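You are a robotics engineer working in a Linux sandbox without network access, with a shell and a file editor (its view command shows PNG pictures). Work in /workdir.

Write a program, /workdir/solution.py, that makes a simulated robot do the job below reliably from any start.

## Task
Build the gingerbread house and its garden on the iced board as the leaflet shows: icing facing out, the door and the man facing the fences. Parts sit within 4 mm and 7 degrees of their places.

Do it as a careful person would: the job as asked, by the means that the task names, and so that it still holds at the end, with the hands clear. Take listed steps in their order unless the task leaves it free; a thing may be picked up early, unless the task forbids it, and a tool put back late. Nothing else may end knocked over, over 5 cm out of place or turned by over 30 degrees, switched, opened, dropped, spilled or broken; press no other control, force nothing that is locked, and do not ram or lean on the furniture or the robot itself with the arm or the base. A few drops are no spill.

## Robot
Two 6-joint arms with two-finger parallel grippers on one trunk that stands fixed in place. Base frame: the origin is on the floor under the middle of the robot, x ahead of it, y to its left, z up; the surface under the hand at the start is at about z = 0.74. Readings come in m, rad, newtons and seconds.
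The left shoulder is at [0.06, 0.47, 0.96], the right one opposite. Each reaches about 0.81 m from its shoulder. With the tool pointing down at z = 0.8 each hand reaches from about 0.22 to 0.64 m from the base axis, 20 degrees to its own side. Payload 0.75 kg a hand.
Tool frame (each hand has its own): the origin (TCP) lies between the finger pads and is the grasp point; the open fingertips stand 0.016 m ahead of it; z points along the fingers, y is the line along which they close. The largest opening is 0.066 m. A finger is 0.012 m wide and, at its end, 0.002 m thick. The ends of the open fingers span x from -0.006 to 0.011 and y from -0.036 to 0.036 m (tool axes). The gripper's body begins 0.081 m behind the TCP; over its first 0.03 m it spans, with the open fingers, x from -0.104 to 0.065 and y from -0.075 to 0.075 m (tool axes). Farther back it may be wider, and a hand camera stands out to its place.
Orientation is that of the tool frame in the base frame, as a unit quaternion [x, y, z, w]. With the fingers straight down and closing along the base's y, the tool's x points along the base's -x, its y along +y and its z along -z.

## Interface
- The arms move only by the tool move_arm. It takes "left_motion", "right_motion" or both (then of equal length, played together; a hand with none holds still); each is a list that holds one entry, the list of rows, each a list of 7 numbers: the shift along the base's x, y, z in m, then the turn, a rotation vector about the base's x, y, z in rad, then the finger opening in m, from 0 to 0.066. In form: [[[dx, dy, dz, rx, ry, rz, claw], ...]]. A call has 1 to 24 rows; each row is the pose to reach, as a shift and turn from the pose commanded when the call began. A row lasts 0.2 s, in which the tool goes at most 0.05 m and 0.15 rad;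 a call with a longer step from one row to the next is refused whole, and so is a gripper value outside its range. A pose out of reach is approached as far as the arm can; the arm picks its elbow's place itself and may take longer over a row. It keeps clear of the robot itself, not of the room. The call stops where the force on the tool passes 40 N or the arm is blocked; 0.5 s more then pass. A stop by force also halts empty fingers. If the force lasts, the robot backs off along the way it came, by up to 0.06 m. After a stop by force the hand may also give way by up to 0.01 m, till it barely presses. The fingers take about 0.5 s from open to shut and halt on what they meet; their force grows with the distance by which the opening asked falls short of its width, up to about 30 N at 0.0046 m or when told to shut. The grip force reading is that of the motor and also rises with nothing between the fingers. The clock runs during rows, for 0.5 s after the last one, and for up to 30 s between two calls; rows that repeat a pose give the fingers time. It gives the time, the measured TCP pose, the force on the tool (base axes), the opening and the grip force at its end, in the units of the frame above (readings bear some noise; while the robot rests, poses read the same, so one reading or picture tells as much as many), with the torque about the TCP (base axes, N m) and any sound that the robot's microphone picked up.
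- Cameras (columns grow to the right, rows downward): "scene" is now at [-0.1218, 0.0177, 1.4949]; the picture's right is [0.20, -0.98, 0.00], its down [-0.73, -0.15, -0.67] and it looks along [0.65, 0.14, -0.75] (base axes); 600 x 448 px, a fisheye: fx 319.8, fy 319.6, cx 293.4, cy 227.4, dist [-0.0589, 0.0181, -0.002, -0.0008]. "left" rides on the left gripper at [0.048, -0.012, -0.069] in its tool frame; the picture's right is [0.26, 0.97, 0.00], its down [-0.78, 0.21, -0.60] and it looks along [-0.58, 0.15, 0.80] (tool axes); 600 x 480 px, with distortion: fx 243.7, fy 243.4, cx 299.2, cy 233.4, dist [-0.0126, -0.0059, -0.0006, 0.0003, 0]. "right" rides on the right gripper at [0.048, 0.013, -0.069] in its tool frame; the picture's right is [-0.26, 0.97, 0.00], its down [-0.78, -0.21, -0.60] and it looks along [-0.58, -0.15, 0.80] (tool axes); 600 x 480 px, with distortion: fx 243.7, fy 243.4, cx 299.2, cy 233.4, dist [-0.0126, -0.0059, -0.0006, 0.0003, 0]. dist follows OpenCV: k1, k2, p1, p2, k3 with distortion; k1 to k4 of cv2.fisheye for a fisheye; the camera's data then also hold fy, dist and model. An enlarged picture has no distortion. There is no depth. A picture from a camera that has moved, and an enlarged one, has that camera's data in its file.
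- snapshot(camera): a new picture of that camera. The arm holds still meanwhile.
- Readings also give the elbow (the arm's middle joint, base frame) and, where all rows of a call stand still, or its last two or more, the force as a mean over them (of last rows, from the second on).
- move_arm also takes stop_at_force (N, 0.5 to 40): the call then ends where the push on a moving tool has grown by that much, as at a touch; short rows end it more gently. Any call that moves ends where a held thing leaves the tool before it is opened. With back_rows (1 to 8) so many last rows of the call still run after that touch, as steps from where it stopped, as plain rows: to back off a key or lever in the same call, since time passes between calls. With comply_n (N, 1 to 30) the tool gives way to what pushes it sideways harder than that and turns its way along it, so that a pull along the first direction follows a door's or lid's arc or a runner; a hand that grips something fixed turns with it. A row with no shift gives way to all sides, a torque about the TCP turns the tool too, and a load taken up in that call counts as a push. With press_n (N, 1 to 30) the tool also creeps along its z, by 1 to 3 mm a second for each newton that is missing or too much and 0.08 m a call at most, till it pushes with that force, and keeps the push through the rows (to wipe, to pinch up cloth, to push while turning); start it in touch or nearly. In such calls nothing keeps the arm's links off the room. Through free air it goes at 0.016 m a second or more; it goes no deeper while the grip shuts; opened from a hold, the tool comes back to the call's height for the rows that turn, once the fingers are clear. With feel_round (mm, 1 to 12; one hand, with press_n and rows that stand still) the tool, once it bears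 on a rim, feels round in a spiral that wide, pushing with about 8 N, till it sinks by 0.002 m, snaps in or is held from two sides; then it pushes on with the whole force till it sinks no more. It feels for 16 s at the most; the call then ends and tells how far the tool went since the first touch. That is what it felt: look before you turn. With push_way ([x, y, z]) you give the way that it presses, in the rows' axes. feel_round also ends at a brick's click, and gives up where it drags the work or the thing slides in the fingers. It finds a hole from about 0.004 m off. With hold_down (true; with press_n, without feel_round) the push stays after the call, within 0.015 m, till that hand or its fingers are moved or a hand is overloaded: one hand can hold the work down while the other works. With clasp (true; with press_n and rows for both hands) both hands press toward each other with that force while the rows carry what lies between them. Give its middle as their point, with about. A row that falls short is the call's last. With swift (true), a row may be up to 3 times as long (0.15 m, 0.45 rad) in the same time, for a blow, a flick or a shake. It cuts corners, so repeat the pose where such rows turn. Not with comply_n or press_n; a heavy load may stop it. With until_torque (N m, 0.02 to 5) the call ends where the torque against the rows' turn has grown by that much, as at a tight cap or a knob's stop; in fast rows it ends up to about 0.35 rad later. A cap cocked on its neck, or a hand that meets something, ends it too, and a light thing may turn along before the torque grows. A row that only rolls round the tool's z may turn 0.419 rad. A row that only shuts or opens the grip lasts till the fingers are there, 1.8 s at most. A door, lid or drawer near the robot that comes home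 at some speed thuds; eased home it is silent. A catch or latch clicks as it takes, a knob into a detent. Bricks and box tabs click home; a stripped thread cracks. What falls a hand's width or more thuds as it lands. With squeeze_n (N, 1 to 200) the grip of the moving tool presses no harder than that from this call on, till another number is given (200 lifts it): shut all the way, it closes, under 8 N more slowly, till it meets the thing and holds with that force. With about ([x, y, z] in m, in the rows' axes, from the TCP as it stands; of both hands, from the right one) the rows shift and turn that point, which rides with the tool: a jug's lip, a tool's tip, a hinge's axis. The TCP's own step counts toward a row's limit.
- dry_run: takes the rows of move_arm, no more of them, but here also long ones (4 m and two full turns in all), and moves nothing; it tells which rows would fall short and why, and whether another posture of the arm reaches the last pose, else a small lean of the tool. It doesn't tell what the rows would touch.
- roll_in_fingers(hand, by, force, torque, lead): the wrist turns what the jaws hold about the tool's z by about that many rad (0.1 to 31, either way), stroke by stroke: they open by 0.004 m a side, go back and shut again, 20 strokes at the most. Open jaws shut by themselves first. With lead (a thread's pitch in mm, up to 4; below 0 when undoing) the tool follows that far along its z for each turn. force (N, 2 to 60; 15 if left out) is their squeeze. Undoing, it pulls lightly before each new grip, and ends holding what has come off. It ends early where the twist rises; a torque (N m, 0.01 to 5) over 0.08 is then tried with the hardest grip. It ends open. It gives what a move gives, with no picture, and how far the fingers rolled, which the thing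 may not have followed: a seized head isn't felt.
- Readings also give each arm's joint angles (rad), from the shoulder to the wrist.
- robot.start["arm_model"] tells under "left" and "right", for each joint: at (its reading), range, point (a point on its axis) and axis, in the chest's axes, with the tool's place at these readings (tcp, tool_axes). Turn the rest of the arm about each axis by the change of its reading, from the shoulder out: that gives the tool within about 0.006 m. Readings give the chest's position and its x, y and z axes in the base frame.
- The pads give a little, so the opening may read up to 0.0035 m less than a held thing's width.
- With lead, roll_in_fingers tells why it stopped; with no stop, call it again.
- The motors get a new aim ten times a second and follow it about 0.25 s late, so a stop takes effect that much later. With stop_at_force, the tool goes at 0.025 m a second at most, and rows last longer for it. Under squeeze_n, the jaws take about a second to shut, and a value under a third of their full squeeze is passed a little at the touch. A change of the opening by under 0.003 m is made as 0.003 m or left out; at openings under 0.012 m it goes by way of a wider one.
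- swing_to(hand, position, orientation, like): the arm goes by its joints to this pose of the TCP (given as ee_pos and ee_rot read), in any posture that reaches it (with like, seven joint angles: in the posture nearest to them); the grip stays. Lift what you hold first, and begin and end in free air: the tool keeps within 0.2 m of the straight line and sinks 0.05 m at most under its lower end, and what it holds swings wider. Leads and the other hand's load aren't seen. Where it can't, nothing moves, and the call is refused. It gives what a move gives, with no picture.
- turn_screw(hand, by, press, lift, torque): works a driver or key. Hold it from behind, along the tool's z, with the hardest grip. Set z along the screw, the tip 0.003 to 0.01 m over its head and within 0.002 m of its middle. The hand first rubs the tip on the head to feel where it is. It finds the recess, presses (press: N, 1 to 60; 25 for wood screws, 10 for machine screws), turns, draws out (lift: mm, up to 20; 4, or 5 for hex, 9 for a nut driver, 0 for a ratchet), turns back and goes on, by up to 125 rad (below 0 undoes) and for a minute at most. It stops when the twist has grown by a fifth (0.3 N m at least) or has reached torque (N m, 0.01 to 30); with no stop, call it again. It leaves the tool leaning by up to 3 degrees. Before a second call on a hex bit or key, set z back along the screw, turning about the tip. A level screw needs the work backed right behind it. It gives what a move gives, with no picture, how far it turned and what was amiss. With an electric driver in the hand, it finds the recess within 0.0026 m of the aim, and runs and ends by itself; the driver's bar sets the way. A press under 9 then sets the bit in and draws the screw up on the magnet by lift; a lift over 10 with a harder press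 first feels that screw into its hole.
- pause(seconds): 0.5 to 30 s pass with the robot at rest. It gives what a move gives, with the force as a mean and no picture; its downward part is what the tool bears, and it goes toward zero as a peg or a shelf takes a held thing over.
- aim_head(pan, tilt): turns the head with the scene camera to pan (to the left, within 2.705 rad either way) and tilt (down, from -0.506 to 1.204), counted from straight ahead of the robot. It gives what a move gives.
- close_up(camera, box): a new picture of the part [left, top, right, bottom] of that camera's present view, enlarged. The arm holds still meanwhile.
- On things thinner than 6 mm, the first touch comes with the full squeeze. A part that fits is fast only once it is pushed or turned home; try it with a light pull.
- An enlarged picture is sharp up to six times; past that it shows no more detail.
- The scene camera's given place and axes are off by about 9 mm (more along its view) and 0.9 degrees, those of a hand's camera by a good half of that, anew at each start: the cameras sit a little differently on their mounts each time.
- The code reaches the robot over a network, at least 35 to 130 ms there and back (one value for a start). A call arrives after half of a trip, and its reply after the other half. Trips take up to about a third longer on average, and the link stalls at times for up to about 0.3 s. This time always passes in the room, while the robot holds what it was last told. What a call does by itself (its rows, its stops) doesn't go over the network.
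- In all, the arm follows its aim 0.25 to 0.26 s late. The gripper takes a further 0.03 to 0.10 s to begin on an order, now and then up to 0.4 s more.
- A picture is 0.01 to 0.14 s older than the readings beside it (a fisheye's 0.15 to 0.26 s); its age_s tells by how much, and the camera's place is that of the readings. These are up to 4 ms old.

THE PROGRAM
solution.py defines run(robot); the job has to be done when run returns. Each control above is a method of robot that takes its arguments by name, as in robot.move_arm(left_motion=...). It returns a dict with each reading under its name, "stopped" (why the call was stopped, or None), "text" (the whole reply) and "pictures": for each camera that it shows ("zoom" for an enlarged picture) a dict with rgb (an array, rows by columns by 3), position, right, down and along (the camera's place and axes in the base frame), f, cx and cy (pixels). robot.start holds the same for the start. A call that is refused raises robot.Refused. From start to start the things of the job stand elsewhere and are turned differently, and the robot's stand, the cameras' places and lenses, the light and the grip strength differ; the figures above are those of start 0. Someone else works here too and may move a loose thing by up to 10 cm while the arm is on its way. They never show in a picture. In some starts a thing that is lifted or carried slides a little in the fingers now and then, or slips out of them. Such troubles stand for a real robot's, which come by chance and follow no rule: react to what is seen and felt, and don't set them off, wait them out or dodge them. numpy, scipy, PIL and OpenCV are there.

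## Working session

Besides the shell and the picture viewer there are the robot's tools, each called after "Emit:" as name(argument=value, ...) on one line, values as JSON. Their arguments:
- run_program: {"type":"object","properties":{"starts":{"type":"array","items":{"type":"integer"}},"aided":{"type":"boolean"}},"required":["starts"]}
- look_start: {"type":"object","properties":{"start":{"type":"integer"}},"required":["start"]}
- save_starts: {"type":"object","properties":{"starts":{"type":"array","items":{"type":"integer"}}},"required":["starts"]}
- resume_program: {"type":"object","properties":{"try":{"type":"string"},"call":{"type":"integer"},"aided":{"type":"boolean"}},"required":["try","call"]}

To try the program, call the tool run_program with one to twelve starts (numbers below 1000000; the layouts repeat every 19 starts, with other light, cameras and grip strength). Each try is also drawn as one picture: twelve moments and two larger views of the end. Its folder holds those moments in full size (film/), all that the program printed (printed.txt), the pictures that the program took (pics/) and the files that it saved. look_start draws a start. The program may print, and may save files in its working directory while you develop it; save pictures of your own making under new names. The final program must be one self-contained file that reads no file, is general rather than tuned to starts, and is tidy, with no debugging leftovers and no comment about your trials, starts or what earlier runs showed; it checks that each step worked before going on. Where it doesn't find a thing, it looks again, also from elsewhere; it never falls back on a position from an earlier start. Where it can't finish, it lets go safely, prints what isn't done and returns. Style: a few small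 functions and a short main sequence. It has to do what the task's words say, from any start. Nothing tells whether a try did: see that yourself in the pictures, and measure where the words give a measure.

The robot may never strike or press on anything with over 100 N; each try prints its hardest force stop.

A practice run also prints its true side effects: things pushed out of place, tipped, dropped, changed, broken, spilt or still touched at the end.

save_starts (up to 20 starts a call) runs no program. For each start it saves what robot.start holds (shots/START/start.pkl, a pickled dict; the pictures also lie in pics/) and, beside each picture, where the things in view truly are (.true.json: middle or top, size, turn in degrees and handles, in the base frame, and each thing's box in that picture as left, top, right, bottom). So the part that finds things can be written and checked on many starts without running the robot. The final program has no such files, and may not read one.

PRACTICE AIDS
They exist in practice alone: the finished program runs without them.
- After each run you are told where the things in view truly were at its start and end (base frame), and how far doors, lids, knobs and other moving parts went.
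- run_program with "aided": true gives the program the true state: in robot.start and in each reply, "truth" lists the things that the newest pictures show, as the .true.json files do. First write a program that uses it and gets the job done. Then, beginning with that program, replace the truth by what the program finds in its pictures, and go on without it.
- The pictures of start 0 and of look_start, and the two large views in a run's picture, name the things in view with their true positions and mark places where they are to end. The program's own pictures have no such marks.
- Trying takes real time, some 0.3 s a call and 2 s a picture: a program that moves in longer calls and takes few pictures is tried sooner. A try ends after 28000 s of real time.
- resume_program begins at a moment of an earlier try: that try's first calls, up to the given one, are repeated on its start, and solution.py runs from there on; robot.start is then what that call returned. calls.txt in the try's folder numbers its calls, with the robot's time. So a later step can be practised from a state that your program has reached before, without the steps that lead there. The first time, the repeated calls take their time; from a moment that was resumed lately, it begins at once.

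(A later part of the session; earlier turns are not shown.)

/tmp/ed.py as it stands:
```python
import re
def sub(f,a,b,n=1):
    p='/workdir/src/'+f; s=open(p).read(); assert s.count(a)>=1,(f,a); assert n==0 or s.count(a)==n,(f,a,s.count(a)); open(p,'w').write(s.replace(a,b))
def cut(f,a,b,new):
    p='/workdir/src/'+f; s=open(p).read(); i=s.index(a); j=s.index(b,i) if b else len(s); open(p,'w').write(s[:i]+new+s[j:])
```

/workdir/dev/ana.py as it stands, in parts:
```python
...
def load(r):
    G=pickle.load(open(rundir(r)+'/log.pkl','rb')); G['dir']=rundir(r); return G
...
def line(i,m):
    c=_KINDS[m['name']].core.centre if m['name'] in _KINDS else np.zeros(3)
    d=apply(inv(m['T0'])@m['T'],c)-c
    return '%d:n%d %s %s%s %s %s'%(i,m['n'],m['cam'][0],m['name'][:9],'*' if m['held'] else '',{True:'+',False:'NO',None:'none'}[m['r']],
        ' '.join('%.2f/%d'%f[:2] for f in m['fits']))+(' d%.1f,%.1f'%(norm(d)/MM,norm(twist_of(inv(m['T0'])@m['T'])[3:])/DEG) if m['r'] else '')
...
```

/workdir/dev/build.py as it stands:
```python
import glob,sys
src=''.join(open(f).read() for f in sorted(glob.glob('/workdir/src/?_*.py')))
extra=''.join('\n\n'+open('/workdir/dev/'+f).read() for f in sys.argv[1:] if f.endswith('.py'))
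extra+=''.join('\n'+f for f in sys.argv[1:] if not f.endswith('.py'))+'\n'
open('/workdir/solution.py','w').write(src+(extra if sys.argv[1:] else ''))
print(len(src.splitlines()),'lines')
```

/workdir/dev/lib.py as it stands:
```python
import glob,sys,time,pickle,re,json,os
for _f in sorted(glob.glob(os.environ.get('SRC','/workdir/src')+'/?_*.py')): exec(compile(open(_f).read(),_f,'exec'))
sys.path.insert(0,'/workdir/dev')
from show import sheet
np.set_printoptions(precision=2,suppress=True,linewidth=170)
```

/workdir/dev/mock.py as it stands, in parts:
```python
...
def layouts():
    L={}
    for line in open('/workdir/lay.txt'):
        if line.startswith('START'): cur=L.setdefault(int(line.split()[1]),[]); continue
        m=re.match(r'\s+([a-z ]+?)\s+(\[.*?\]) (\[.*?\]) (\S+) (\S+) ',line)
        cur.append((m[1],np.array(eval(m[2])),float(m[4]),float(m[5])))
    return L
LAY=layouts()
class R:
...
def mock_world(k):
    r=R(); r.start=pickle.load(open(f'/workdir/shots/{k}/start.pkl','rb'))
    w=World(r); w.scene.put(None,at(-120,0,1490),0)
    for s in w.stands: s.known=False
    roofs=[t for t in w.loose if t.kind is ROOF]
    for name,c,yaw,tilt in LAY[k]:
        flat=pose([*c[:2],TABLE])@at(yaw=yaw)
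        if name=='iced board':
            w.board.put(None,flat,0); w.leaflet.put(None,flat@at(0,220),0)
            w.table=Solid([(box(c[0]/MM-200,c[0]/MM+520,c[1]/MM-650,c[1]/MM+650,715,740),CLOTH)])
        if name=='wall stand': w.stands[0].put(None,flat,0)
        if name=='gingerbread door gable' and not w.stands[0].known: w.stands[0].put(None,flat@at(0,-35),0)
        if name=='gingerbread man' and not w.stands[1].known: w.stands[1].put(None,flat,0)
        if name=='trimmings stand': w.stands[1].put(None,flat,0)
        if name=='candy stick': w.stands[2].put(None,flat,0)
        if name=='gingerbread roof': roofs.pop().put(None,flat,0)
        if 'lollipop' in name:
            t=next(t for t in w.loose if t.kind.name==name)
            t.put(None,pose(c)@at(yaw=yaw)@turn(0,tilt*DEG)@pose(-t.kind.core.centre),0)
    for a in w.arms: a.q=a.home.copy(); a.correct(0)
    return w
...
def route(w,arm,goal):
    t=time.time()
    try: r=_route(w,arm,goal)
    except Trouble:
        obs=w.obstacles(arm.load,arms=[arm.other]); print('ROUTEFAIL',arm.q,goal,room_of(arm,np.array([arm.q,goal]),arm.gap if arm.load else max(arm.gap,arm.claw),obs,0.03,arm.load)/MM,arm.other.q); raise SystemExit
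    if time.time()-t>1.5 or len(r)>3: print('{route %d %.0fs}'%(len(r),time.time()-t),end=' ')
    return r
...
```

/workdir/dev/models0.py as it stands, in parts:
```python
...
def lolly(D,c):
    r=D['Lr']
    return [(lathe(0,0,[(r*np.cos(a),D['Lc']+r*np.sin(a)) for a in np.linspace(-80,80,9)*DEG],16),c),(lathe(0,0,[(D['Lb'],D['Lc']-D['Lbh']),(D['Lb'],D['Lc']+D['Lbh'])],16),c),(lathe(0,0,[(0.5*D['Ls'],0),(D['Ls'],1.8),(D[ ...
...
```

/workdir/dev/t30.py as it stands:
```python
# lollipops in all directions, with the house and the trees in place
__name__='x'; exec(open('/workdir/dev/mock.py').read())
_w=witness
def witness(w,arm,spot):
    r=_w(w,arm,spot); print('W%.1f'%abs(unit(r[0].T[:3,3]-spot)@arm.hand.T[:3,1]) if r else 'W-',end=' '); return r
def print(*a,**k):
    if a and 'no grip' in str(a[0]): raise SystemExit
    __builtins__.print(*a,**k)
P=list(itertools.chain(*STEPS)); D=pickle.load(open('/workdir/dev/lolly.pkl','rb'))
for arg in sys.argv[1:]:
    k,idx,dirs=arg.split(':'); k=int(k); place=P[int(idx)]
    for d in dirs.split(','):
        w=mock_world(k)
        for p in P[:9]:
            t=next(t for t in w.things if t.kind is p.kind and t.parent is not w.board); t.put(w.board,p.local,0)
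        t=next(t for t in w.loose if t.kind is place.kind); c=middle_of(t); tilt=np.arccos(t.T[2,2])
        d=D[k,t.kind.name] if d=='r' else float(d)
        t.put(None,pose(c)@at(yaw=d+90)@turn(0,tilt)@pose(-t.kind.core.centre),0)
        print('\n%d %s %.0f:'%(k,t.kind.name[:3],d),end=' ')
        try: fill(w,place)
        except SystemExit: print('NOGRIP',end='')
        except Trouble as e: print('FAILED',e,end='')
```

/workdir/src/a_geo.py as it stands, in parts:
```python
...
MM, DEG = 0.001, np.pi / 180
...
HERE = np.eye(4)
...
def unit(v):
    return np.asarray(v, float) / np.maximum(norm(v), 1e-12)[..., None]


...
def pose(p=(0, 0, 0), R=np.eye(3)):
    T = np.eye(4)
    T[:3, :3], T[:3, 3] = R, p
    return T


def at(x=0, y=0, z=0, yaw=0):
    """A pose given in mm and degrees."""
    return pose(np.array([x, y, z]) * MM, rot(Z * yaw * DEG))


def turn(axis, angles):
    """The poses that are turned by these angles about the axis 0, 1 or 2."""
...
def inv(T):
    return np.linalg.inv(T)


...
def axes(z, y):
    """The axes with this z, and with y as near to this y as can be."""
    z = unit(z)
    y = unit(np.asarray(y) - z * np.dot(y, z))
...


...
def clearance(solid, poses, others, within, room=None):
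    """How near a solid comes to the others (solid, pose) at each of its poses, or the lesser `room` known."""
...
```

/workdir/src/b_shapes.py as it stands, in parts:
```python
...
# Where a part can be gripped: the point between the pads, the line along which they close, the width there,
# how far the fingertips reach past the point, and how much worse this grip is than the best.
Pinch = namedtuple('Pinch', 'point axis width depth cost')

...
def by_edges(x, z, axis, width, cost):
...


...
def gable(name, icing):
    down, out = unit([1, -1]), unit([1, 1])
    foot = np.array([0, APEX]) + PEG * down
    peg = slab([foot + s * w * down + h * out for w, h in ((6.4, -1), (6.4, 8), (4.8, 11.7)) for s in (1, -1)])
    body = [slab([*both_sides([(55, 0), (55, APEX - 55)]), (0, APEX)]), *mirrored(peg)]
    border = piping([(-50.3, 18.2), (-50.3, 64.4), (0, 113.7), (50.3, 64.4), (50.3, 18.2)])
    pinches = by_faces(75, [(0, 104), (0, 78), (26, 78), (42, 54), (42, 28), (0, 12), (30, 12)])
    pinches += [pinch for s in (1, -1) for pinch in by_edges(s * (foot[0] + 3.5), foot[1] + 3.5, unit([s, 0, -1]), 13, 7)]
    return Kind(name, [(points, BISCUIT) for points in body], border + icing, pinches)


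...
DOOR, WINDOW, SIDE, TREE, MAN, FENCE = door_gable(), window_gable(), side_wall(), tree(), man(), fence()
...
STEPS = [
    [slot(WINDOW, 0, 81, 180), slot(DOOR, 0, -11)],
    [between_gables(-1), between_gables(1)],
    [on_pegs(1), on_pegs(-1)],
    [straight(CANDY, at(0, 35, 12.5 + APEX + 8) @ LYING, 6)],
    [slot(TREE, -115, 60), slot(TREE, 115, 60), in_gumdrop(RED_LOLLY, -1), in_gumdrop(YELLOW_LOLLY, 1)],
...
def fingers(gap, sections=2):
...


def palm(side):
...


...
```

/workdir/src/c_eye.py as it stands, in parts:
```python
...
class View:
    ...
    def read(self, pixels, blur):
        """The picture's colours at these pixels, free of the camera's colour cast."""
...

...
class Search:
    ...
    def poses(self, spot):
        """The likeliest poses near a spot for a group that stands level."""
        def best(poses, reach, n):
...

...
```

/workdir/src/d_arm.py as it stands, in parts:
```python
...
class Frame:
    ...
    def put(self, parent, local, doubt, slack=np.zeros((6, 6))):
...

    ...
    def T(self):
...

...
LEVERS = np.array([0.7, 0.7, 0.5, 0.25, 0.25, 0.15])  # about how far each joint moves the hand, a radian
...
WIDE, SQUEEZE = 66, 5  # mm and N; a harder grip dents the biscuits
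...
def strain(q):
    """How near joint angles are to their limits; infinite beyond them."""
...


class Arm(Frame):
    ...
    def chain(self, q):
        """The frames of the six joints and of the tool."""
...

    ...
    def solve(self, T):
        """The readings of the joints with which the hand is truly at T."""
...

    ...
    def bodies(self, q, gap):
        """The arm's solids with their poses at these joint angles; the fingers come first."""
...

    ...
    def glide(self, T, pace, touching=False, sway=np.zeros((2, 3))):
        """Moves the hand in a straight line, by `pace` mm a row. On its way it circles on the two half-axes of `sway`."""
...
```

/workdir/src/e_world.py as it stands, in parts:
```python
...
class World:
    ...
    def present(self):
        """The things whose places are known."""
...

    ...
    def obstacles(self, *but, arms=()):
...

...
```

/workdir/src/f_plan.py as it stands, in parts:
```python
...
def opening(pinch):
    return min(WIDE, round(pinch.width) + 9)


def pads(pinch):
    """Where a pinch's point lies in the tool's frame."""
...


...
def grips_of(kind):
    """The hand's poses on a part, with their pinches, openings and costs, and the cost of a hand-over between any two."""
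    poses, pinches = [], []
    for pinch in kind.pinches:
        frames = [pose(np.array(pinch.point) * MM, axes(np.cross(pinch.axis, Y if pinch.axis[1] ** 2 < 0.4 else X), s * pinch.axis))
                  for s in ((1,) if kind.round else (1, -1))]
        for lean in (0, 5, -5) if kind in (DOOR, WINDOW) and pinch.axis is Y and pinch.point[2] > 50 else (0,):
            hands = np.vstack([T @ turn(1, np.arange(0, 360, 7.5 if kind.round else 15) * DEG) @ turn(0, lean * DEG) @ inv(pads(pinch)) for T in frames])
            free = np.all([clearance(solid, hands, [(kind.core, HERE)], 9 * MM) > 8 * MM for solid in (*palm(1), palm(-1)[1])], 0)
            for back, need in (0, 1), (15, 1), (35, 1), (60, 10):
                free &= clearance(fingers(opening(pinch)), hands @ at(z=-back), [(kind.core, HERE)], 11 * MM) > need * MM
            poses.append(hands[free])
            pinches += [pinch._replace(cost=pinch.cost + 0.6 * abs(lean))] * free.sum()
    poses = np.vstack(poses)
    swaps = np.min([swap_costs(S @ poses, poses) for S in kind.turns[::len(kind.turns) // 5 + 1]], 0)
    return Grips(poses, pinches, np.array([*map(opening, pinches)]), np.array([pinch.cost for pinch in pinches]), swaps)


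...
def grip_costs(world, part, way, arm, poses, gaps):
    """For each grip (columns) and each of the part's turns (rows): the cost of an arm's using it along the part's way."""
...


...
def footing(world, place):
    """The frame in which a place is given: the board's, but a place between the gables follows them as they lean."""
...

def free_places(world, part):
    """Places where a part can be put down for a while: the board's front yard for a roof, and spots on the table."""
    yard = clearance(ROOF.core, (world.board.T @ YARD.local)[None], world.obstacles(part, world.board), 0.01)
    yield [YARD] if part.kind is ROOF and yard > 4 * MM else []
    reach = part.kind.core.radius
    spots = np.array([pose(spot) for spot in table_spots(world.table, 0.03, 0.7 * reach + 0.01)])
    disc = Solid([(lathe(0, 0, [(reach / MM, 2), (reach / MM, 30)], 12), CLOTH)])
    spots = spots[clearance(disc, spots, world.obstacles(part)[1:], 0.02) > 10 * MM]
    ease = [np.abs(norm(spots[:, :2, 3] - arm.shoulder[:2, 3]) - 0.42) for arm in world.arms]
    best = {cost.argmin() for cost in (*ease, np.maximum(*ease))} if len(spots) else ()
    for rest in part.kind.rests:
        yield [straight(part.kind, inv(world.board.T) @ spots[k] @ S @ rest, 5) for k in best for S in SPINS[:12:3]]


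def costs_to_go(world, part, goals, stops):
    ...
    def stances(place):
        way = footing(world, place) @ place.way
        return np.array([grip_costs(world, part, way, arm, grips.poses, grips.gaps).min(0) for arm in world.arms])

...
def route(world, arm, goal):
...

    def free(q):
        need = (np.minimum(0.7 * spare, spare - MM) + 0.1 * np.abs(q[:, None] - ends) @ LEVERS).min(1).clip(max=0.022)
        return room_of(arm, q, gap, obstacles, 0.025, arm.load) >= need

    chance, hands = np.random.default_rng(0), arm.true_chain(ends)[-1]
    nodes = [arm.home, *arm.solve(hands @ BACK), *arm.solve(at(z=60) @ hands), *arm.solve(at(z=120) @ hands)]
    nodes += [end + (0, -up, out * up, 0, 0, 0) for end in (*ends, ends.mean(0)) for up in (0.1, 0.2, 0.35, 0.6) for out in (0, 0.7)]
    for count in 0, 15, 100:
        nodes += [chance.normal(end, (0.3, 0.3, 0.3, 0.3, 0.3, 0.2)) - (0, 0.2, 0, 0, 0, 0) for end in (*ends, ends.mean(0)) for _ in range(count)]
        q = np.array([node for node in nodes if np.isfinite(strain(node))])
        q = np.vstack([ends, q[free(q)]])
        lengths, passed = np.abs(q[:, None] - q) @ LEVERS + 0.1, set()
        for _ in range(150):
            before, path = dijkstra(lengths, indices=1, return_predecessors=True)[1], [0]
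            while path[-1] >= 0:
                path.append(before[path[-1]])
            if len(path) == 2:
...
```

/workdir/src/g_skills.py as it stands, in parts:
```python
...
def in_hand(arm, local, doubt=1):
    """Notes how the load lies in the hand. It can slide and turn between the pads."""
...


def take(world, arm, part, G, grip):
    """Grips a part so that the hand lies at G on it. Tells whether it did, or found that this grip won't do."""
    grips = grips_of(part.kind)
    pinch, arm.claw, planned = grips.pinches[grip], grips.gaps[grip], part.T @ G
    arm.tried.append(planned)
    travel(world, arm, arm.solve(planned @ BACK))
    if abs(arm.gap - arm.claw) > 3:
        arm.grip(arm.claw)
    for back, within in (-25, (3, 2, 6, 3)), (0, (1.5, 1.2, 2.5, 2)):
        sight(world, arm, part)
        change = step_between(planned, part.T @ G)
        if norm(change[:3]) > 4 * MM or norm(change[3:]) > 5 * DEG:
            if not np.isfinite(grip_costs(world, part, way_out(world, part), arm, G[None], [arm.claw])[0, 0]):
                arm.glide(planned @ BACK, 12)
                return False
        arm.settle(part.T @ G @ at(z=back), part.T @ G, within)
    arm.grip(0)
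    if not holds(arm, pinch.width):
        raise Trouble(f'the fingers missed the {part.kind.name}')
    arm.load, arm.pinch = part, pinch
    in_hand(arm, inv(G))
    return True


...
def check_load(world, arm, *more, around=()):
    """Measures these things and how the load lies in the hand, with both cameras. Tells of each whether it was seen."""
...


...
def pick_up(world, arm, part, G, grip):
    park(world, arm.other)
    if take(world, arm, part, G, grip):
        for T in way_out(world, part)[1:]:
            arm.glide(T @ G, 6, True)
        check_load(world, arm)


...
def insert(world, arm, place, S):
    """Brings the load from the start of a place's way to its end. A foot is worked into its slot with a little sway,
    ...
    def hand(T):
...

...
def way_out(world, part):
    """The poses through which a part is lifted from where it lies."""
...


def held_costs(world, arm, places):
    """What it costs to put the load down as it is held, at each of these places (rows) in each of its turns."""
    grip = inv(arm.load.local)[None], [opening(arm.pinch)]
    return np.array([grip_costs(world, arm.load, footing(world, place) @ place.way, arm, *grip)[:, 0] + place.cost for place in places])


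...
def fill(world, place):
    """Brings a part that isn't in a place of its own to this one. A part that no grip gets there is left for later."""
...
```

```bash
cd /workdir && (timeout 200 python dev/t30.py 0:9:r 14:9:r 11:9:r 15:9:r 16:9:r 0:10:r 14:10:r; echo; echo OLD; SRC=/workdir/old/src_3 timeout 200 python dev/t30.py 0:9:r 14:9:r ) 2>&1 | cut -c1-300; timeout 100 python dev/t31.py 0:9:r 14:9:r 2>&1 | cut -c1-250; grep -n "lollipop" lay.txt | head -40 | cut -c1-120
```

```text
0 red -177: pick:r(0,63,w24) put_:r0(z-0.8) Traceback (most recent call last):
  File "/workdir/dev/t30.py", line 20, in <module>
    try: fill(w,place)
         ~~~~^^^^^^^^^
  File "/workdir/src/g_skills.py", line 414, in fill
    sure = attempt(step[0], world, *step[1:])
  File "/workdir/src/g_skills.py", line 375, in attempt
    job(world, *arguments)
    ~~~^^^^^^^^^^^^^^^^^^^
  File "/workdir/src/g_skills.py", line 301, in put_down
    insert(world, arm, place, S)
    ~~~~~~^^^^^^^^^^^^^^^^^^^^^^
  File "/workdir/src/g_skills.py", line 265, in insert
    cameras = [*witness(world, arm, footing(world, place) @ entry @ S), world.scene, arm.camera]
                ~~~~~~~^^^^^^^^^^^^^^^^^^^^^^^^^^^^^^^^^^^^^^^^^^^^^^^
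  File "/workdir/dev/t30.py", line 5, in witness
    r=_w(w,arm,spot); print('W%.1f'%abs(unit(r[0].T[:3,3]-spot)@arm.hand.T[:3,1]) if r else 'W-',end=' '); return r
                                             ~~~~~~~~~~~~^~~~~
ValueError: operands could not be broadcast together with shapes (3,) (4,4) 

OLD

0 red -177: pick:r(0,63,w24) put_:r0(z-0.8) W0.9 
14 red 175: pick:r(0,63,w24) put_:r0(z-0.6) W0.8 
0:9:r head [ 773.28 -423.51  752.08] tip [ 835.79 -419.84  742.16]
 reach 1052 limits 187
  room 5.8 6 b0 o0 63.4 24 z [ 0.69  0.04 -0.73] x [-0.72 -0.04 -0.69] q [ 0.07  1.14  0.85 -0.01  0.39  0.02] up/back [1.87 2.03] [20. 20.]
  room 4.9 5 b0 o0 63.4 24 z [ 0.72  0.31 -0.62] x [-0.6  -0.19 -0.78] q [-0.03  1.15  0.9   0.99  0.41 -1.17] up/back [1.84 1.43] [20. 20.]
  room 4.9 5 b0 o0 63.4 24 z [ 0.75 -0.22 -0.62] x [-0.61  0.12 -0.78] q [ 0.17  1.16  0.89 -0.99  0.43  1.18] up/back [1.8  1.36] [20. 20.]
  room 4.9 5 b0 o0 63.4 24 z [ 0.63  0.28 -0.72] x [-0.68 -0.23 -0.69] q [-0.02  1.2   0.74  0.58  0.57 -0.77] up/back [1.95 1.  ] [20. 20.]
  room 2.3 2 b0 o0 63.4 24 z [ 0.64  0.12 -0.76] x [-0.66 -0.43 -0.62] q [ 0.04  1.18  0.75  0.18  0.52 -0.57] up/back [1.89 1.26] [20. 20.]
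14:9:r head [ 745.34 -342.66  752.08] tip [ 807.7  -348.35  742.16]
 reach 1395 limits 323
  room 2.8 3 b0 o0 63.4 24 z [ 0.55  0.58 -0.6 ] x [-0.25 -0.57 -0.78] q [ 0.01  1.2   0.83  1.1   0.7  -1.75] up/back [1.41 0.66] [ 4.58 20.  ]
  room 2.7 3 b0 o3 63.4 24 z [ 0.51  0.5  -0.7 ] x [-0.32 -0.64 -0.7 ] q [ 0.04  1.19  0.77  0.83  0.71 -1.48] up/back [1.64 0.6 ] [ 2.97 20.  ]
  room 1.3 1 b0 o0 63.4 24 z [ 0.51  0.43 -0.74] x [0.24 0.76 0.61] q [0.06 1.17 0.79 0.69 0.68 1.63] up/back [1.48 0.57] [ 4.37 20.  ]
  room 0.7 1 b0 o0 63.4 24 z [ 0.51  0.43 -0.74] x [-0.24 -0.76 -0.61] q [ 0.07  1.17  0.77  0.68  0.68 -1.49] up/back [1.55 0.55] [ 3.06 20.  ]
  room 0.7 1 b0 o0 63.4 24 z [ 0.54  0.53 -0.66] x [-0.17 -0.69 -0.7 ] q [ 0.03  1.18  0.83  0.95  0.67 -1.76] up/back [1.36 0.59] [ 3.91 20.  ]
13:   red lollipop               [0.799, -0.422, 0.748] [0.024, 0.024, 0.075] 64.0 81 [0.728, 0.769] {}
17:   yellow lollipop            [0.498, -0.486, 0.748] [0.024, 0.024, 0.075] 122.0 81 [0.725, 0.771] {}
30:   red lollipop               [0.606, -0.315, 0.748] [0.024, 0.024, 0.075] 12.0 81 [0.726, 0.771] {}
34:   yellow lollipop            [0.57, -0.458, 0.748] [0.024, 0.024, 0.075] 170.0 81 [0.725, 0.771] {}
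47:   red lollipop               [0.313, -0.67, 0.748] [0.024, 0.024, 0.075] 20.0 81 [0.727, 0.769] {}
51:   yellow lollipop            [0.575, -0.637, 0.748] [0.024, 0.024, 0.075] -22.0 81 [0.727, 0.769] {}
64:   red lollipop               [0.701, -0.452, 0.748] [0.024, 0.024, 0.075] 15.0 81 [0.726, 0.77] {}
68:   yellow lollipop            [0.426, -0.468, 0.772] [0.024, 0.024, 0.075] -110.0 139 [0.733, 0.81] {}
81:   red lollipop               [0.391, -0.166, 0.758] [0.024, 0.024, 0.075] 115.0 102 [0.736, 0.78] {}
85:   yellow lollipop            [0.367, -0.274, 0.772] [0.024, 0.024, 0.075] 169.0 139 [0.733, 0.811] {}
98:   red lollipop               [0.337, -0.035, 0.748] [0.024, 0.024, 0.075] 141.0 81 [0.727, 0.769] {}
102:   yellow lollipop            [0.353, -0.364, 0.757] [0.024, 0.024, 0.075] 51.0 100 [0.736, 0.778] {}
115:   red lollipop               [0.544, -0.345, 0.753] [0.024, 0.024, 0.075] 165.0 92 [0.736, 0.771] {}
119:   yellow lollipop            [0.317, -0.382, 0.748] [0.024, 0.024, 0.075] -20.0 81 [0.726, 0.771] {}
132:   red lollipop               [0.349, -0.207, 0.748] [0.024, 0.024, 0.075] 16.0 81 [0.725, 0.771] {}
136:   yellow lollipop            [0.497, -0.449, 0.759] [0.024, 0.024, 0.075] 125.0 104 [0.734, 0.785] {}
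149:   red lollipop               [0.525, -0.063, 0.752] [0.024, 0.024, 0.075] 28.0 90 [0.736, 0.769] {}
153:   yellow lollipop            [0.211, -0.173, 0.748] [0.024, 0.024, 0.075] -180.0 81 [0.726, 0.77] {}
166:   red lollipop               [0.436, -0.396, 0.754] [0.024, 0.024, 0.075] 41.0 94 [0.738, 0.771] {}
170:   yellow lollipop            [0.483, -0.219, 0.748] [0.024, 0.024, 0.075] -86.0 81 [0.725, 0.771] {}
183:   red lollipop               [0.33, -0.262, 0.748] [0.024, 0.024, 0.075] 178.0 81 [0.727, 0.769] {}
187:   yellow lollipop            [0.491, -0.71, 0.748] [0.024, 0.024, 0.075] 20.0 81 [0.727, 0.77] {}
200:   red lollipop               [0.666, -0.092, 0.748] [0.024, 0.024, 0.075] -7.0 81 [0.725, 0.771] {}
204:   yellow lollipop            [0.638, -0.365, 0.752] [0.024, 0.024, 0.075] 140.0 90 [0.737, 0.767] {}
217:   red lollipop               [0.518, -0.166, 0.748] [0.024, 0.024, 0.075] -175.0 81 [0.729, 0.768] {}
221:   yellow lollipop            [0.519, -0.367, 0.753] [0.024, 0.024, 0.075] -137.0 92 [0.735, 0.772] {}
234:   red lollipop               [0.592, -0.409, 0.748] [0.024, 0.024, 0.075] 136.0 81 [0.728, 0.768] {}
238:   yellow lollipop            [0.595, -0.19, 0.753] [0.024, 0.024, 0.075] 145.0 92 [0.735, 0.771] {}
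251:   red lollipop               [0.771, -0.345, 0.748] [0.024, 0.024, 0.075] 71.0 81 [0.726, 0.771] {}
255:   yellow lollipop            [0.646, -0.66, 0.748] [0.024, 0.024, 0.075] 21.0 81 [0.727, 0.77] {}
268:   red lollipop               [0.731, -0.502, 0.748] [0.024, 0.024, 0.075] 22.0 81 [0.728, 0.769] {}
272:   yellow lollipop            [0.38, -0.685, 0.752] [0.024, 0.024, 0.075] 27.0 90 [0.735, 0.769] {}
285:   red lollipop               [0.588, -0.157, 0.748] [0.024, 0.024, 0.075] 156.0 81 [0.73, 0.767] {}
289:   yellow lollipop            [0.704, -0.34, 0.748] [0.024, 0.024, 0.075] 65.0 81 [0.727, 0.769] {}
302:   red lollipop               [0.329, -0.32, 0.755] [0.024, 0.024, 0.075] 49.0 96 [0.735, 0.776] {}
306:   yellow lollipop            [0.466, -0.35, 0.756] [0.024, 0.024, 0.075] 2.0 97 [0.736, 0.776] {}
319:   red lollipop               [0.285, -0.368, 0.748] [0.024, 0.024, 0.075] 127.0 81 [0.73, 0.767] {}
323:   yellow lollipop            [0.62, -0.427, 0.748] [0.024, 0.024, 0.075] 81.0 81 [0.726, 0.771] {}
```

```bash
cd /workdir && python - <<'E'
s=open('dev/mock.py').read()
s=s.replace("t.put(None,pose(c)@at(yaw=yaw)@turn(0,tilt*DEG)","t.put(None,pose(c)@at(yaw=_D.get((k,name),yaw-90)+90)@turn(0,tilt*DEG)")
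s=s.replace("LAY=layouts()","LAY=layouts(); _D=pickle.load(open('/workdir/dev/lolly.pkl','rb'))")
open('dev/mock.py','w').write(s)
s=open('dev/t30.py').read()
s=s.replace("unit(r[0].T[:3,3]-spot)","unit(r[0].T[:3,3]-spot[:3,3])")
open('dev/t30.py','w').write(s)
E
cat > dev/t35.py <<'E'
__name__='x'; exec(open('/workdir/dev/mock.py').read())
import traceback
_att=attempt
def attempt(job,w,*a):
    try: job(w,*a); return True
    except Trouble as e: print(e, [f'{f.name}:{f.line[:60]}' for f in traceback.extract_tb(e.__traceback__)][-3:], [x.q for x in w.arms]); return False
P=list(itertools.chain(*STEPS))
for arg in sys.argv[1:]:
    k,lo,hi=map(int,arg.split(':')); w=mock_world(k)
    for p in P[:lo]:
        t=next(t for t in w.things if t.kind is p.kind and t.parent is not w.board); t.put(w.board,p.local,0)
    for p in P[lo:hi]:
        print('\n',k,p.kind.name,end=' ')
        try: fill(w,p)
        except SystemExit: pass
E
timeout 300 python dev/t35.py 0:2:4 14:2:4 18:11:12 9:0:2 2>&1 | cut -c1-700
```

```text
 0 side wall pick:l(10,56,w8) put_:l16(z-1.0) the left arm can't reach ['put_down:let_go(arm, last)', 'let_go:arm.glide(last, 3, True)', "glide:raise Trouble(f'the {self.name} arm can\\'t reach')"] [array([ 0.8 ,  1.09,  0.59, -0.  ,  1.08,  0.84]), array([ 0.42,  0.44,  1.42,  0.53,  0.95, -2.11])]

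 0 side wall pick:l(-31,55,w8) hand:l(21,56,w8) put_:r0(z-1.0) {route 4 0s} 
 14 side wall pick:l(10,56,w8) put_:l16(z-1.0) the left arm can't reach ['put_down:let_go(arm, last)', 'let_go:arm.glide(last, 3, True)', "glide:raise Trouble(f'the {self.name} arm can\\'t reach')"] [array([ 0.89,  1.11,  0.55, -0.04,  1.1 ,  0.93]), array([ 0.38,  0.29,  1.65,  0.57,  0.9 , -2.21])]

 14 side wall pick:l(-31,55,w8) hand:l(10,56,w8) put_:r0(z-1.0) {route 4 0s} 
 18 man pick:r(0,58,w21) put_:r0(z-1.0) 
 9 window gable pick:l(-37,90,w13) hand:l(0,78,w8) hand:r(0,12,w8) hand:l(-26,78,w8) put_:r4(z-0.5) 
 9 door gable pick:l(0,104,w8) put_:l0(z-0.5) 
```

```bash
cd /workdir && timeout 100 python dev/ana.py 12:47 ls | grep '#' | tr '\n' ' ' | cut -c1-2500; echo; timeout 200 python dev/mock.py 18 | cut -c1-1500
```

```text
#51 pick_up left window gable #61 hand_over left window gable #70 !! the right arm stopped: stopped in row 1 (left hand): the held thing left the tool; the commanded pose is now the measured one #74 hand_over left window gable #75 !! the window gable has left the hand #89 !! no grip gets the window gable to its place #151 !! can't find the window gable #152 pick_up left door gable #163 put_down left door gable #193 !! no grip gets the window gable to its place #250 !! can't find the window gable #264 !! no grip gets the window gable to its place #322 !! can't find the window gable #370 !! can't find the window gable #423 !! can't find the window gable 

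== layout 18 unknown: []
WINDOW pick:l(0,78,w8) put_:l0(z-1.0) DOOR G pick:l(0,78,w8) put_:l0(z-1.0) SIDE W pick:l(0,50,w8) put_:l0(z-1.0) SIDE W pick:l(31,55,w8) hand:l(10,56,w8) put_:r0(z-1.0) ROOF pick:l(0,20,w22) put_:lYARD(z-1.0) pick:r(0,20,w22) put_:r0(z-1.0) {route 4 0s} ROOF pick:l(0,20,w22) put_:l0(z-0.7) CANDY  pick:r(0,0,w13) put_:r0(z-0.9) TREE pick:r(0,64,w8) hand:r(-10,25,w8) put_:l0(z-0.7) TREE pick:r(0,47,w8) put_:r0(z-0.9) RED LO pick:r(0,63,w24) put_:r0(z-0.6) YELLOW pick:r(0,63,w24) put_:r0(z-0.2) MAN pick:r(0,58,w21) ROUTEFAIL [ 0.48  0.61  2.36  2.21  1.23 -2.02] [ 0.68  0.16  2.04 -0.23  0.74  0.8 ] [ 6.62 30.  ] [-0.75 -0.46  1.95 -0.    1.65 -0.75]
```

```bash
cd /workdir && cat > dev/t36.py <<'E'
__name__='x'; exec(open('/workdir/dev/mock.py').read())
w=mock_world(9); part=next(t for t in w.things if t.kind is WINDOW); arm=w.arms[0]; kind=WINDOW
print(part.T[:3,3], part.T[:3,0])
for lean in 0,5,8,12,16,20:
  out=[]
  for pinch in kind.pinches:
    if pinch.axis is not Y: continue
    frames = [pose(np.array(pinch.point) * MM, axes(np.cross(pinch.axis, X), s * pinch.axis)) for s in (1, -1)]
    hands = np.vstack([T @ turn(1, np.arange(0, 360, 15) * DEG) @ turn(0, s*lean * DEG) @ inv(pads(pinch)) for T in frames for s in (1,-1)])
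    free = np.all([clearance(solid, hands, [(kind.core, HERE)], 9 * MM) > 8 * MM for solid in (*palm(1), palm(-1)[1])], 0)
    for back, need in (0, 1), (15, 1), (35, 1), (60, 10):
        free &= clearance(fingers(opening(pinch)+lean//2), hands @ at(z=-back), [(kind.core, HERE)], 11 * MM) > need * MM
    hands=hands[free]
    if not len(hands): continue
    c=grip_costs(w,part,way_out(w,part),arm,hands,np.full(len(hands),17+lean//2))[0]
    if np.isfinite(c.min()): k=c.argmin(); out.append((pinch.point[0],pinch.point[2],round(float(c[k]),1),(part.T@hands[k])[:3,2].round(2).tolist(),arm.solve(part.T@hands[k]).round(2).tolist()))
  print(lean,*out,sep='\n   ')
E
timeout 200 python dev/t36.py
```

```text
[0.65 0.2  0.75] [-0.17 -0.98  0.  ]
0
5
8
12
   (0, 104, 1.5, [0.08, -0.72, -0.69], [0.2, 1.04, 0.74, 0.83, 1.2, 1.43])
   (-26, 78, 1.6, [0.08, -0.72, -0.69], [0.16, 1.07, 0.75, 0.84, 1.19, -1.77])
   (-42, 54, 1.6, [0.12, -0.52, -0.85], [0.21, 1.06, 0.74, 0.56, 1.14, -1.67])
   (-42, 28, 2.5, [0.08, -0.72, -0.69], [0.13, 1.18, 0.73, 0.87, 1.17, 1.28])
16
   (0, 104, 0.7, [0.15, -0.72, -0.68], [0.21, 0.96, 0.89, 0.87, 1.07, -1.77])
   (-26, 78, 0.7, [0.19, -0.52, -0.83], [0.24, 0.96, 0.88, 0.57, 1.03, -1.66])
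   (-42, 54, 0.8, [0.19, -0.52, -0.83], [0.21, 0.99, 0.9, 0.59, 1.0, -1.72])
   (-42, 28, 1.6, [0.15, -0.72, -0.68], [0.13, 1.11, 0.89, 0.93, 1.04, 1.2])
20
   (0, 104, 0.3, [0.26, -0.52, -0.81], [0.28, 0.88, 0.97, 0.57, 0.93, 1.51])
   (26, 78, 2.8, [0.34, -0.06, -0.94], [0.51, 1.04, 0.66, -0.12, 1.12, -1.2])
   (-26, 78, 0.3, [0.26, -0.52, -0.81], [0.25, 0.9, 1.0, 0.6, 0.9, -1.71])
   (-42, 54, 0.5, [0.26, -0.52, -0.81], [0.21, 0.94, 1.02, 0.64, 0.87, 1.36])
   (-42, 28, 1.4, [0.22, -0.71, -0.66], [0.14, 1.05, 1.01, 1.0, 0.94, 1.11])
```

```bash
cd /workdir && cat > dev/t37.py <<'E'
__name__='x'; exec(open('/workdir/dev/mock.py').read())
P=list(itertools.chain(*STEPS)); w=mock_world(18)
for p in P[:10]:
    t=next(t for t in w.things if t.kind is p.kind and t.parent is not w.board); t.put(w.board,p.local,0)
fill(w,P[10]); arm=w.arms[1]; print(arm.q, arm.hand.T)
names=['ground','trunk']+[t.kind.name for t in w.present()]
def worst(q): return sorted((round(clearance(b,T[None],[o],0.03)[0]/MM),bi,names[oi]) for bi,(b,T) in enumerate(arm.bodies(q,arm.gap)[:4]) for oi,o in enumerate(w.obstacles()))[:3]
print(worst(arm.q))
for h in 10,20,40,60,90,120,160: q=arm.solve(at(z=h)@arm.hand.T); print(h,q,strain(q),worst(q))
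try: print(route(w,arm,arm.home))
except SystemExit: pass
E
timeout 200 python dev/t37.py
```

```text
pick:r(0,63,w24) put_:r0(z-0.2) [ 0.48  0.61  2.36  2.21  1.23 -2.02] [[-0.84 -0.51  0.19  0.34]
 [ 0.04  0.29  0.95 -0.15]
 [-0.54  0.81 -0.22  0.83]
 [ 0.    0.    0.    1.  ]]
[(13, 2, 'fence'), (13, 2, 'man'), (15, 2, 'fence')]
10 [ 0.48  0.57  2.37  2.21  1.22 -1.99] 0.12550046237446882 [(13, 2, 'man'), (18, 2, 'fence'), (20, 2, 'fence')]
20 [ 0.48  0.53  2.38  2.2   1.2  -1.97] 0.12118932128167137 [(13, 2, 'man'), (23, 2, 'fence'), (26, 2, 'fence')]
40 [ 0.48  0.45  2.39  2.18  1.16 -1.91] 0.11113173333035965 [(24, 2, 'man'), (30, 0, 'candy rest'), (30, 0, 'candy stick')]
60 [ 0.48  0.38  2.4   2.15  1.13 -1.85] 0.09925200161233544 [(30, 0, 'candy rest'), (30, 0, 'candy stick'), (30, 0, 'door gable')]
90 [ 0.48  0.26  2.4   2.1   1.07 -1.75] 0.0847481811046808 [(30, 0, 'candy rest'), (30, 0, 'candy stick'), (30, 0, 'door gable')]
120 [ 0.48  0.16  2.39  2.04  1.01 -1.63] 0.07069384130609402 [(30, 0, 'candy rest'), (30, 0, 'candy stick'), (30, 0, 'door gable')]
160 [ 0.48  0.03  2.36  1.95  0.95 -1.46] 0.032468131349601866 [(30, 0, 'candy rest'), (30, 0, 'candy stick'), (30, 0, 'door gable')]
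ROUTEFAIL [ 0.48  0.61  2.36  2.21  1.23 -2.02] [-0.75 -0.46  1.95  0.    1.65 -0.75] [ 6.62 30.  ] [ 1.07  0.58  1.04 -0.03  1.24 -1.24]
```

```bash
cd /workdir && python - <<'E'
exec(open('/tmp/ed.py').read())
sub('f_plan.py',"+ 0.1 * np.abs(q[:, None] - ends) @ LEVERS)","+ growth * np.abs(q[:, None] - ends) @ LEVERS)")
sub('f_plan.py',"    for count in 0, 15, 100:\n","    for count, growth in (0, 0.1), (15, 0.1), (0, 0.04), (100, 0.015):\n")
# skewed pinches
sub('b_shapes.py',"""# how far the fingertips reach past the point, and how much worse this grip is than the best.
Pinch = namedtuple('Pinch', 'point axis width depth cost')""","""# how far the fingertips reach past the point, how much worse this grip is than the best, and by how many degrees
# the hand comes askew; the part squares up with the pads as it is lifted.
Pinch = namedtuple('Pinch', 'point axis width depth cost skew', defaults=(0,))""")
sub('b_shapes.py',"""    pinches += [pinch for s in (1, -1) for pinch in by_edges(s * (foot[0] + 3.5), foot[1] + 3.5, unit([s, 0, -1]), 13, 7)]
""","""    pinches += [pinch._replace(cost=pinch.cost + 0.6 * abs(skew), skew=skew) for pinch in pinches[:4] for skew in (5, -5, 13, -13)]
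    pinches += [pinch for s in (1, -1) for pinch in by_edges(s * (foot[0] + 3.5), foot[1] + 3.5, unit([s, 0, -1]), 13, 14)]
""")
sub('f_plan.py',"return min(WIDE, round(pinch.width) + 9)","return min(WIDE, round(pinch.width + abs(pinch.skew) / 2) + 9)")
cut('f_plan.py',"        for lean in (0, 5, -5) if kind","    poses = np.vstack(poses)","""        spins = turn(1, np.arange(0, 360, 7.5 if kind.round else 15) * DEG)
        hands = np.vstack([T @ spins @ turn(0, pinch.skew * DEG) @ inv(pads(pinch)) for T in frames])
        free = np.all([clearance(solid, hands, [(kind.core, HERE)], 9 * MM) > 8 * MM for solid in (*palm(1), palm(-1)[1])], 0)
        for back, need in (0, 1), (15, 1), (35, 1), (60, 10):
            free &= clearance(fingers(opening(pinch)), hands @ at(z=-back), [(kind.core, HERE)], 11 * MM) > need * MM
        poses.append(hands[free])
        pinches += [pinch] * free.sum()
""")
sub('g_skills.py',"""    arm.load, arm.pinch = part, pinch
    in_hand(arm, inv(G))
""","""    arm.load, arm.pinch = part, pinch._replace(skew=0)
    in_hand(arm, pads(pinch) @ turn(0, pinch.skew * DEG) @ inv(G @ pads(pinch)))
""")
sub('g_skills.py',"            arm.glide(T @ G, 6, True)\n        check_load(world, arm)","            arm.glide(T @ inv(part.local), 6, True)\n        check_load(world, arm)")
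# the last push of a leaning place is planned, too
sub('f_plan.py',"def free_places(world, part):",'''def way_in(world, place):
    """All poses that the part, as it is held, would have on the hand's way to and at a place."""
    return footing(world, place) @ (place.way if place.lean is HERE else np.insert(place.way, 1, place.local @ place.lean, axis=0))


def free_places(world, part):''')
sub('f_plan.py',"        way = footing(world, place) @ place.way\n","        way = way_in(world, place)\n")
sub('g_skills.py',"grip_costs(world, arm.load, footing(world, place) @ place.way, arm, *grip)","grip_costs(world, arm.load, way_in(world, place), arm, *grip)")
E
timeout 500 python dev/mock.py 0 9 14 18 2 | cut -c1-1500
```

```text
== layout 0 unknown: []
WINDOW pick:l(0,104,w8) hand:l(-42,28,w8) put_:r0(z-0.7) DOOR G pick:l(0,104,w8) put_:l0(z-0.5) SIDE W pick:l(-10,56,w8) put_:l16(z-0.9) SIDE W pick:l(-31,55,w8) hand:l(21,56,w8) put_:r0(z-1.0) {route 4 0s} ROOF pick:l(0,20,w22) put_:lYARD(z-0.7) {route 4 1s} pick:r(0,20,w22) put_:r0(z-0.9) {route 4 0s} ROOF pick:l(0,20,w22) put_:l0(z-0.7) CANDY  pick:r(0,0,w13) put_:r0(z-0.9) TREE pick:r(0,64,w8) hand:r(-10,25,w8) put_:l0(z-0.7) TREE pick:r(0,47,w8) put_:r0(z-0.9) RED LO pick:r(0,63,w24) put_:r0(z-0.8) YELLOW pick:r(0,63,w24) put_:r0(z-0.3) MAN pick:r(0,58,w21) put_:r0(z-1.0) FENCE pick:r(7,27,w8) put_:r0(z-1.0) FENCE pick:r(-7,27,w8) put_:r0(z-1.0)   time 21 s, sim 772 s, looks 264
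== layout 9 unknown: []
WINDOW pick:l(0,104,w8) hand:l(26,78,w8) hand:r(0,104,w8) hand:l(-26,78,w8) put_:r4(z-0.5) DOOR G pick:l(0,104,w8) put_:l0(z-0.5) SIDE W pick:l(-10,56,w8) put_:l16(z-0.9) SIDE W pick:l(31,28,w8) hand:l(10,56,w8) put_:r11(z-0.9) ROOF pick:l(0,20,w22) put_:lYARD(z-0.7) {route 4 1s} pick:r(0,20,w22) put_:r0(z-0.8) ROOF pick:l(0,20,w22) put_:l0(z-0.8) CANDY  pick:r(0,0,w13) put_:r0(z-0.8) TREE pick:r(0,64,w8) hand:r(-10,25,w8) put_:l0(z-0.7) TREE pick:r(0,64,w8) put_:r0(z-0.7) RED LO pick:r(0,63,w24) put_:r0(z-0.4) YELLOW pick:r(0,63,w24) put_:r0(z-0.2) MAN pick:r(0,58,w21) put_:r0(z-0.5) FENCE pick:r(0,21,w56) put_:r0(z-1.0) FENCE pick:r(-7,27,w8) put_:r0(z-1.0)   time 21 s, sim 809 s, looks 276
== layout 14 unknown: []
WINDOW pick:l(-26,78,w8) hand:l(0,104,w8) put_:r0(z-1.0) DOOR G pick:l(0,104,w8) put_:l0(z-0.5) SIDE W pick:l(-31,55,w8) hand:l(-10,56,w8) put_:r0(z-1.0) SIDE W pick:l(-31,55,w8) hand:l(10,56,w8) put_:r0(z-1.0) {route 4 0s} ROOF pick:l(0,20,w22) put_:lYARD(z-0.9) pick:r(0,20,w22) put_:r0(z-0.6) ROOF pick:l(0,20,w22) put_:l0(z-0.8) CANDY  pick:r(0,0,w13) put_:r0(z-1.0) TREE pick:r(0,64,w8) hand:r(-10,25,w8) put_:l0(z-0.7) TREE pick:r(0,47,w8) put_:r0(z-1.0) RED LO pick:r(0,63,w24) put_:r0(z-0.6) YELLOW pick:r(0,63,w24) put_:r0(z-0.5) MAN pick:r(0,58,w21) put_:r0(z-1.0) FENCE pick:r(-7,27,w8) put_:r0(z-1.0) FENCE pick:r(-7,27,w8) put_:r0(z-1.0)   time 20 s, sim 781 s, looks 270
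== layout 18 unknown: []
WINDOW pick:l(0,78,w8) put_:l0(z-1.0) DOOR G pick:l(0,78,w8) put_:l0(z-1.0) SIDE W pick:l(0,50,w8) put_:l0(z-1.0) SIDE W pick:l(31,55,w8) hand:l(10,56,w8) put_:r0(z-1.0) ROOF pick:l(0,20,w22) put_:lYARD(z-1.0) pick:r(0,20,w22) put_:r0(z-1.0) {route 4 0s} ROOF pick:l(0,20,w22) put_:l0(z-0.7) CANDY  pick:r(0,0,w13) put_:r0(z-0.9) TREE pick:r(0,64,w8) hand:r(-10,25,w8) put_:l0(z-0.7) TREE pick:r(0,47,w8) put_:r0(z-0.9) RED LO pick:r(0,63,w24) put_:r0(z-0.6) YELLOW pick:r(0,63,w24) put_:r0(z-0.2) MAN pick:r(0,58,w21) {route 2 2s} put_:r0(z-1.0) FENCE pick:r(0,21,w56) put_:r0(z-1.0) FENCE pick:r(7,27,w8) put_:r0(z-1.0)   time 21 s, sim 755 s, looks 258
== layout 2 unknown: []
WINDOW pick:l(-42,54,w8) hand:l(0,78,w8) put_:r0(z-1.0) DOOR G pick:l(0,104,w8) put_:l0(z-0.5) SIDE W pick:l(-31,55,w8) hand:l(0,50,w8) put_:r0(z-1.0) SIDE W pick:r(-31,55,w8) put_:r0(z-0.9) {route 4 1s} ROOF pick:l(0,20,w22) hand:l(36,4,w8) put_:r0(z-0.6) ROOF pick:l(0,20,w22) put_:l0(z-0.5) CANDY  pick:r(0,0,w13) put_:r0(z-1.0) TREE pick:r(0,64,w8) put_:r0(z-1.0) TREE pick:r(0,47,w8) put_:r0(z-1.0) RED LO pick:r(0,63,w24) put_:r0(z-0.5) YELLOW pick:r(0,63,w24) put_:r0(z-0.5) MAN pick:r(0,58,w21) put_:r0(z-1.0) FENCE pick:r(-7,27,w8) put_:r0(z-1.0) FENCE pick:r(-7,27,w8) put_:r0(z-1.0)   time 20 s, sim 728 s, looks 248
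```

```bash
cd /workdir && python dev/build.py keep.py wrap.py x4.py "_JOBS={9:[0],4:[9,10]}"
```

```text
1966 lines
```

Emit:
run_program(starts=[66,61], aided=true)

```text
start 66: the program ran to its end; ended at 695 s after 386 calls; force stops 0; side effects: gb back is still touched; picture: runs/013_start66/film.png
truly, at the start (base frame, m): iced board middle [0.533, -0.042, 0.756], turned -90.0 degrees; gingerbread door gable middle [0.579, 0.214, 0.812], turned -100.0 degrees; gingerbread window gable middle [0.649, 0.202, 0.812], turned -100.0 degrees; gingerbread side wall middle [0.442, 0.238, 0.783], turned -100.0 degrees; gingerbread side wall middle [0.511, 0.226, 0.783], turned -100.0 degrees; gingerbread roof middle [0.418, 0.406, 0.754], turned -31.0 degrees; gingerbread roof middle [0.771, 0.365, 0.754], turned -11.0 degrees; biscuit tree middle [0.651, -0.302, 0.793], turned -101.0 degrees; biscuit tree middle [0.635, -0.385, 0.793], turned -101.0 degrees; gingerbread man middle [0.559, -0.328, 0.786], turned -101.0 degrees; wafer fence middle [0.484, -0.27, 0.772], turned -101.0 degrees; wafer fence middle [0.468, -0.353, 0.772], turned -101.0 degrees; red lollipop middle [0.436, -0.396, 0.754], turned 41.0 degrees; yellow lollipop middle [0.483, -0.219, 0.748], turned -86.0 degrees; candy stick middle [0.42, -0.474, 0.758], turned -56.0 degrees; trimmings stand middle [0.559, -0.328, 0.754], turned -101.0 degrees
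truly, at the end (base frame, m): iced board middle [0.533, -0.042, 0.756], turned -90.0 degrees; gingerbread door gable middle [0.581, 0.214, 0.812], turned -99.0 degrees; gingerbread window gable middle [0.413, -0.002, 0.935], turned 93.0 degrees; gingerbread side wall middle [0.444, 0.237, 0.783], turned -99.0 degrees; gingerbread side wall middle [0.513, 0.225, 0.783], turned -99.0 degrees; gingerbread roof middle [0.418, 0.406, 0.754], turned -31.0 degrees; gingerbread roof middle [0.771, 0.365, 0.754], turned -11.0 degrees; biscuit tree middle [0.651, -0.302, 0.793], turned -101.0 degrees; biscuit tree middle [0.635, -0.385, 0.793], turned -101.0 degrees; gingerbread man middle [0.559, -0.328, 0.786], turned -101.0 degrees; wafer fence middle [0.484, -0.27, 0.772], turned -101.0 degrees; wafer fence middle [0.468, -0.353, 0.772], turned -101.0 degrees; red lollipop middle [0.436, -0.396, 0.754], turned 41.0 degrees; yellow lollipop middle [0.483, -0.219, 0.748], turned -86.0 degrees; candy stick middle [0.42, -0.474, 0.758], turned -56.0 degrees; wall stand middle [0.548, 0.219, 0.751], turned -99.0 degrees
[65] layout 9 unknown []
[386] SKIP 0 window gable the window gable doesn't get to its place
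calls 386 sim 694 s real 2540 s cpu 120 s

start 61: the program ran to its end; ended at 331 s after 162 calls; force stops 0; side effects: none; picture: runs/013_start61/film.png
truly, at the start (base frame, m): iced board middle [0.462, 0.028, 0.756], turned -90.0 degrees; gingerbread door gable middle [0.509, 0.264, 0.812], turned -94.0 degrees; gingerbread window gable middle [0.58, 0.258, 0.812], turned -94.0 degrees; gingerbread side wall middle [0.371, 0.274, 0.783], turned -94.0 degrees; gingerbread side wall middle [0.44, 0.269, 0.783], turned -94.0 degrees; gingerbread roof middle [0.362, 0.487, 0.754], turned 167.0 degrees; gingerbread roof middle [0.676, 0.441, 0.754], turned -155.0 degrees; biscuit tree middle [0.592, -0.244, 0.793], turned -103.0 degrees; biscuit tree middle [0.572, -0.326, 0.793], turned -103.0 degrees; gingerbread man middle [0.499, -0.265, 0.786], turned -103.0 degrees; wafer fence middle [0.426, -0.205, 0.772], turned -103.0 degrees; wafer fence middle [0.407, -0.287, 0.772], turned -103.0 degrees; red lollipop middle [0.391, -0.165, 0.758], turned 115.0 degrees; yellow lollipop middle [0.367, -0.274, 0.772], turned 169.0 degrees; candy stick middle [0.459, -0.423, 0.758], turned -90.0 degrees; wall stand middle [0.475, 0.266, 0.751], turned -94.0 degrees
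truly, at the end (base frame, m): iced board middle [0.462, 0.028, 0.756], turned -90.0 degrees; gingerbread door gable middle [0.509, 0.264, 0.812], turned -94.0 degrees; gingerbread window gable middle [0.58, 0.258, 0.812], turned -94.0 degrees; gingerbread side wall middle [0.371, 0.274, 0.783], turned -94.0 degrees; gingerbread side wall middle [0.44, 0.269, 0.783], turned -94.0 degrees; gingerbread roof middle [0.362, 0.487, 0.754], turned 167.0 degrees; gingerbread roof middle [0.676, 0.441, 0.754], turned -155.0 degrees; biscuit tree middle [0.592, -0.244, 0.793], turned -103.0 degrees; biscuit tree middle [0.572, -0.326, 0.793], turned -103.0 degrees; gingerbread man middle [0.499, -0.265, 0.786], turned -103.0 degrees; wafer fence middle [0.426, -0.205, 0.772], turned -103.0 degrees; wafer fence middle [0.407, -0.287, 0.772], turned -103.0 degrees; red lollipop middle [0.423, 0.142, 0.791], turned -132.0 degrees; yellow lollipop middle [0.423, -0.085, 0.791], turned 117.0 degrees; candy stick middle [0.459, -0.423, 0.758], turned -90.0 degrees
[71] layout 4 unknown []
[107] DONE 9 0.56 t=235
[156] DONE 10 0.48 t=317
[162] misfits [0.56, 0.52]
calls 162 sim 331 s real 1097 s cpu 75 s
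```

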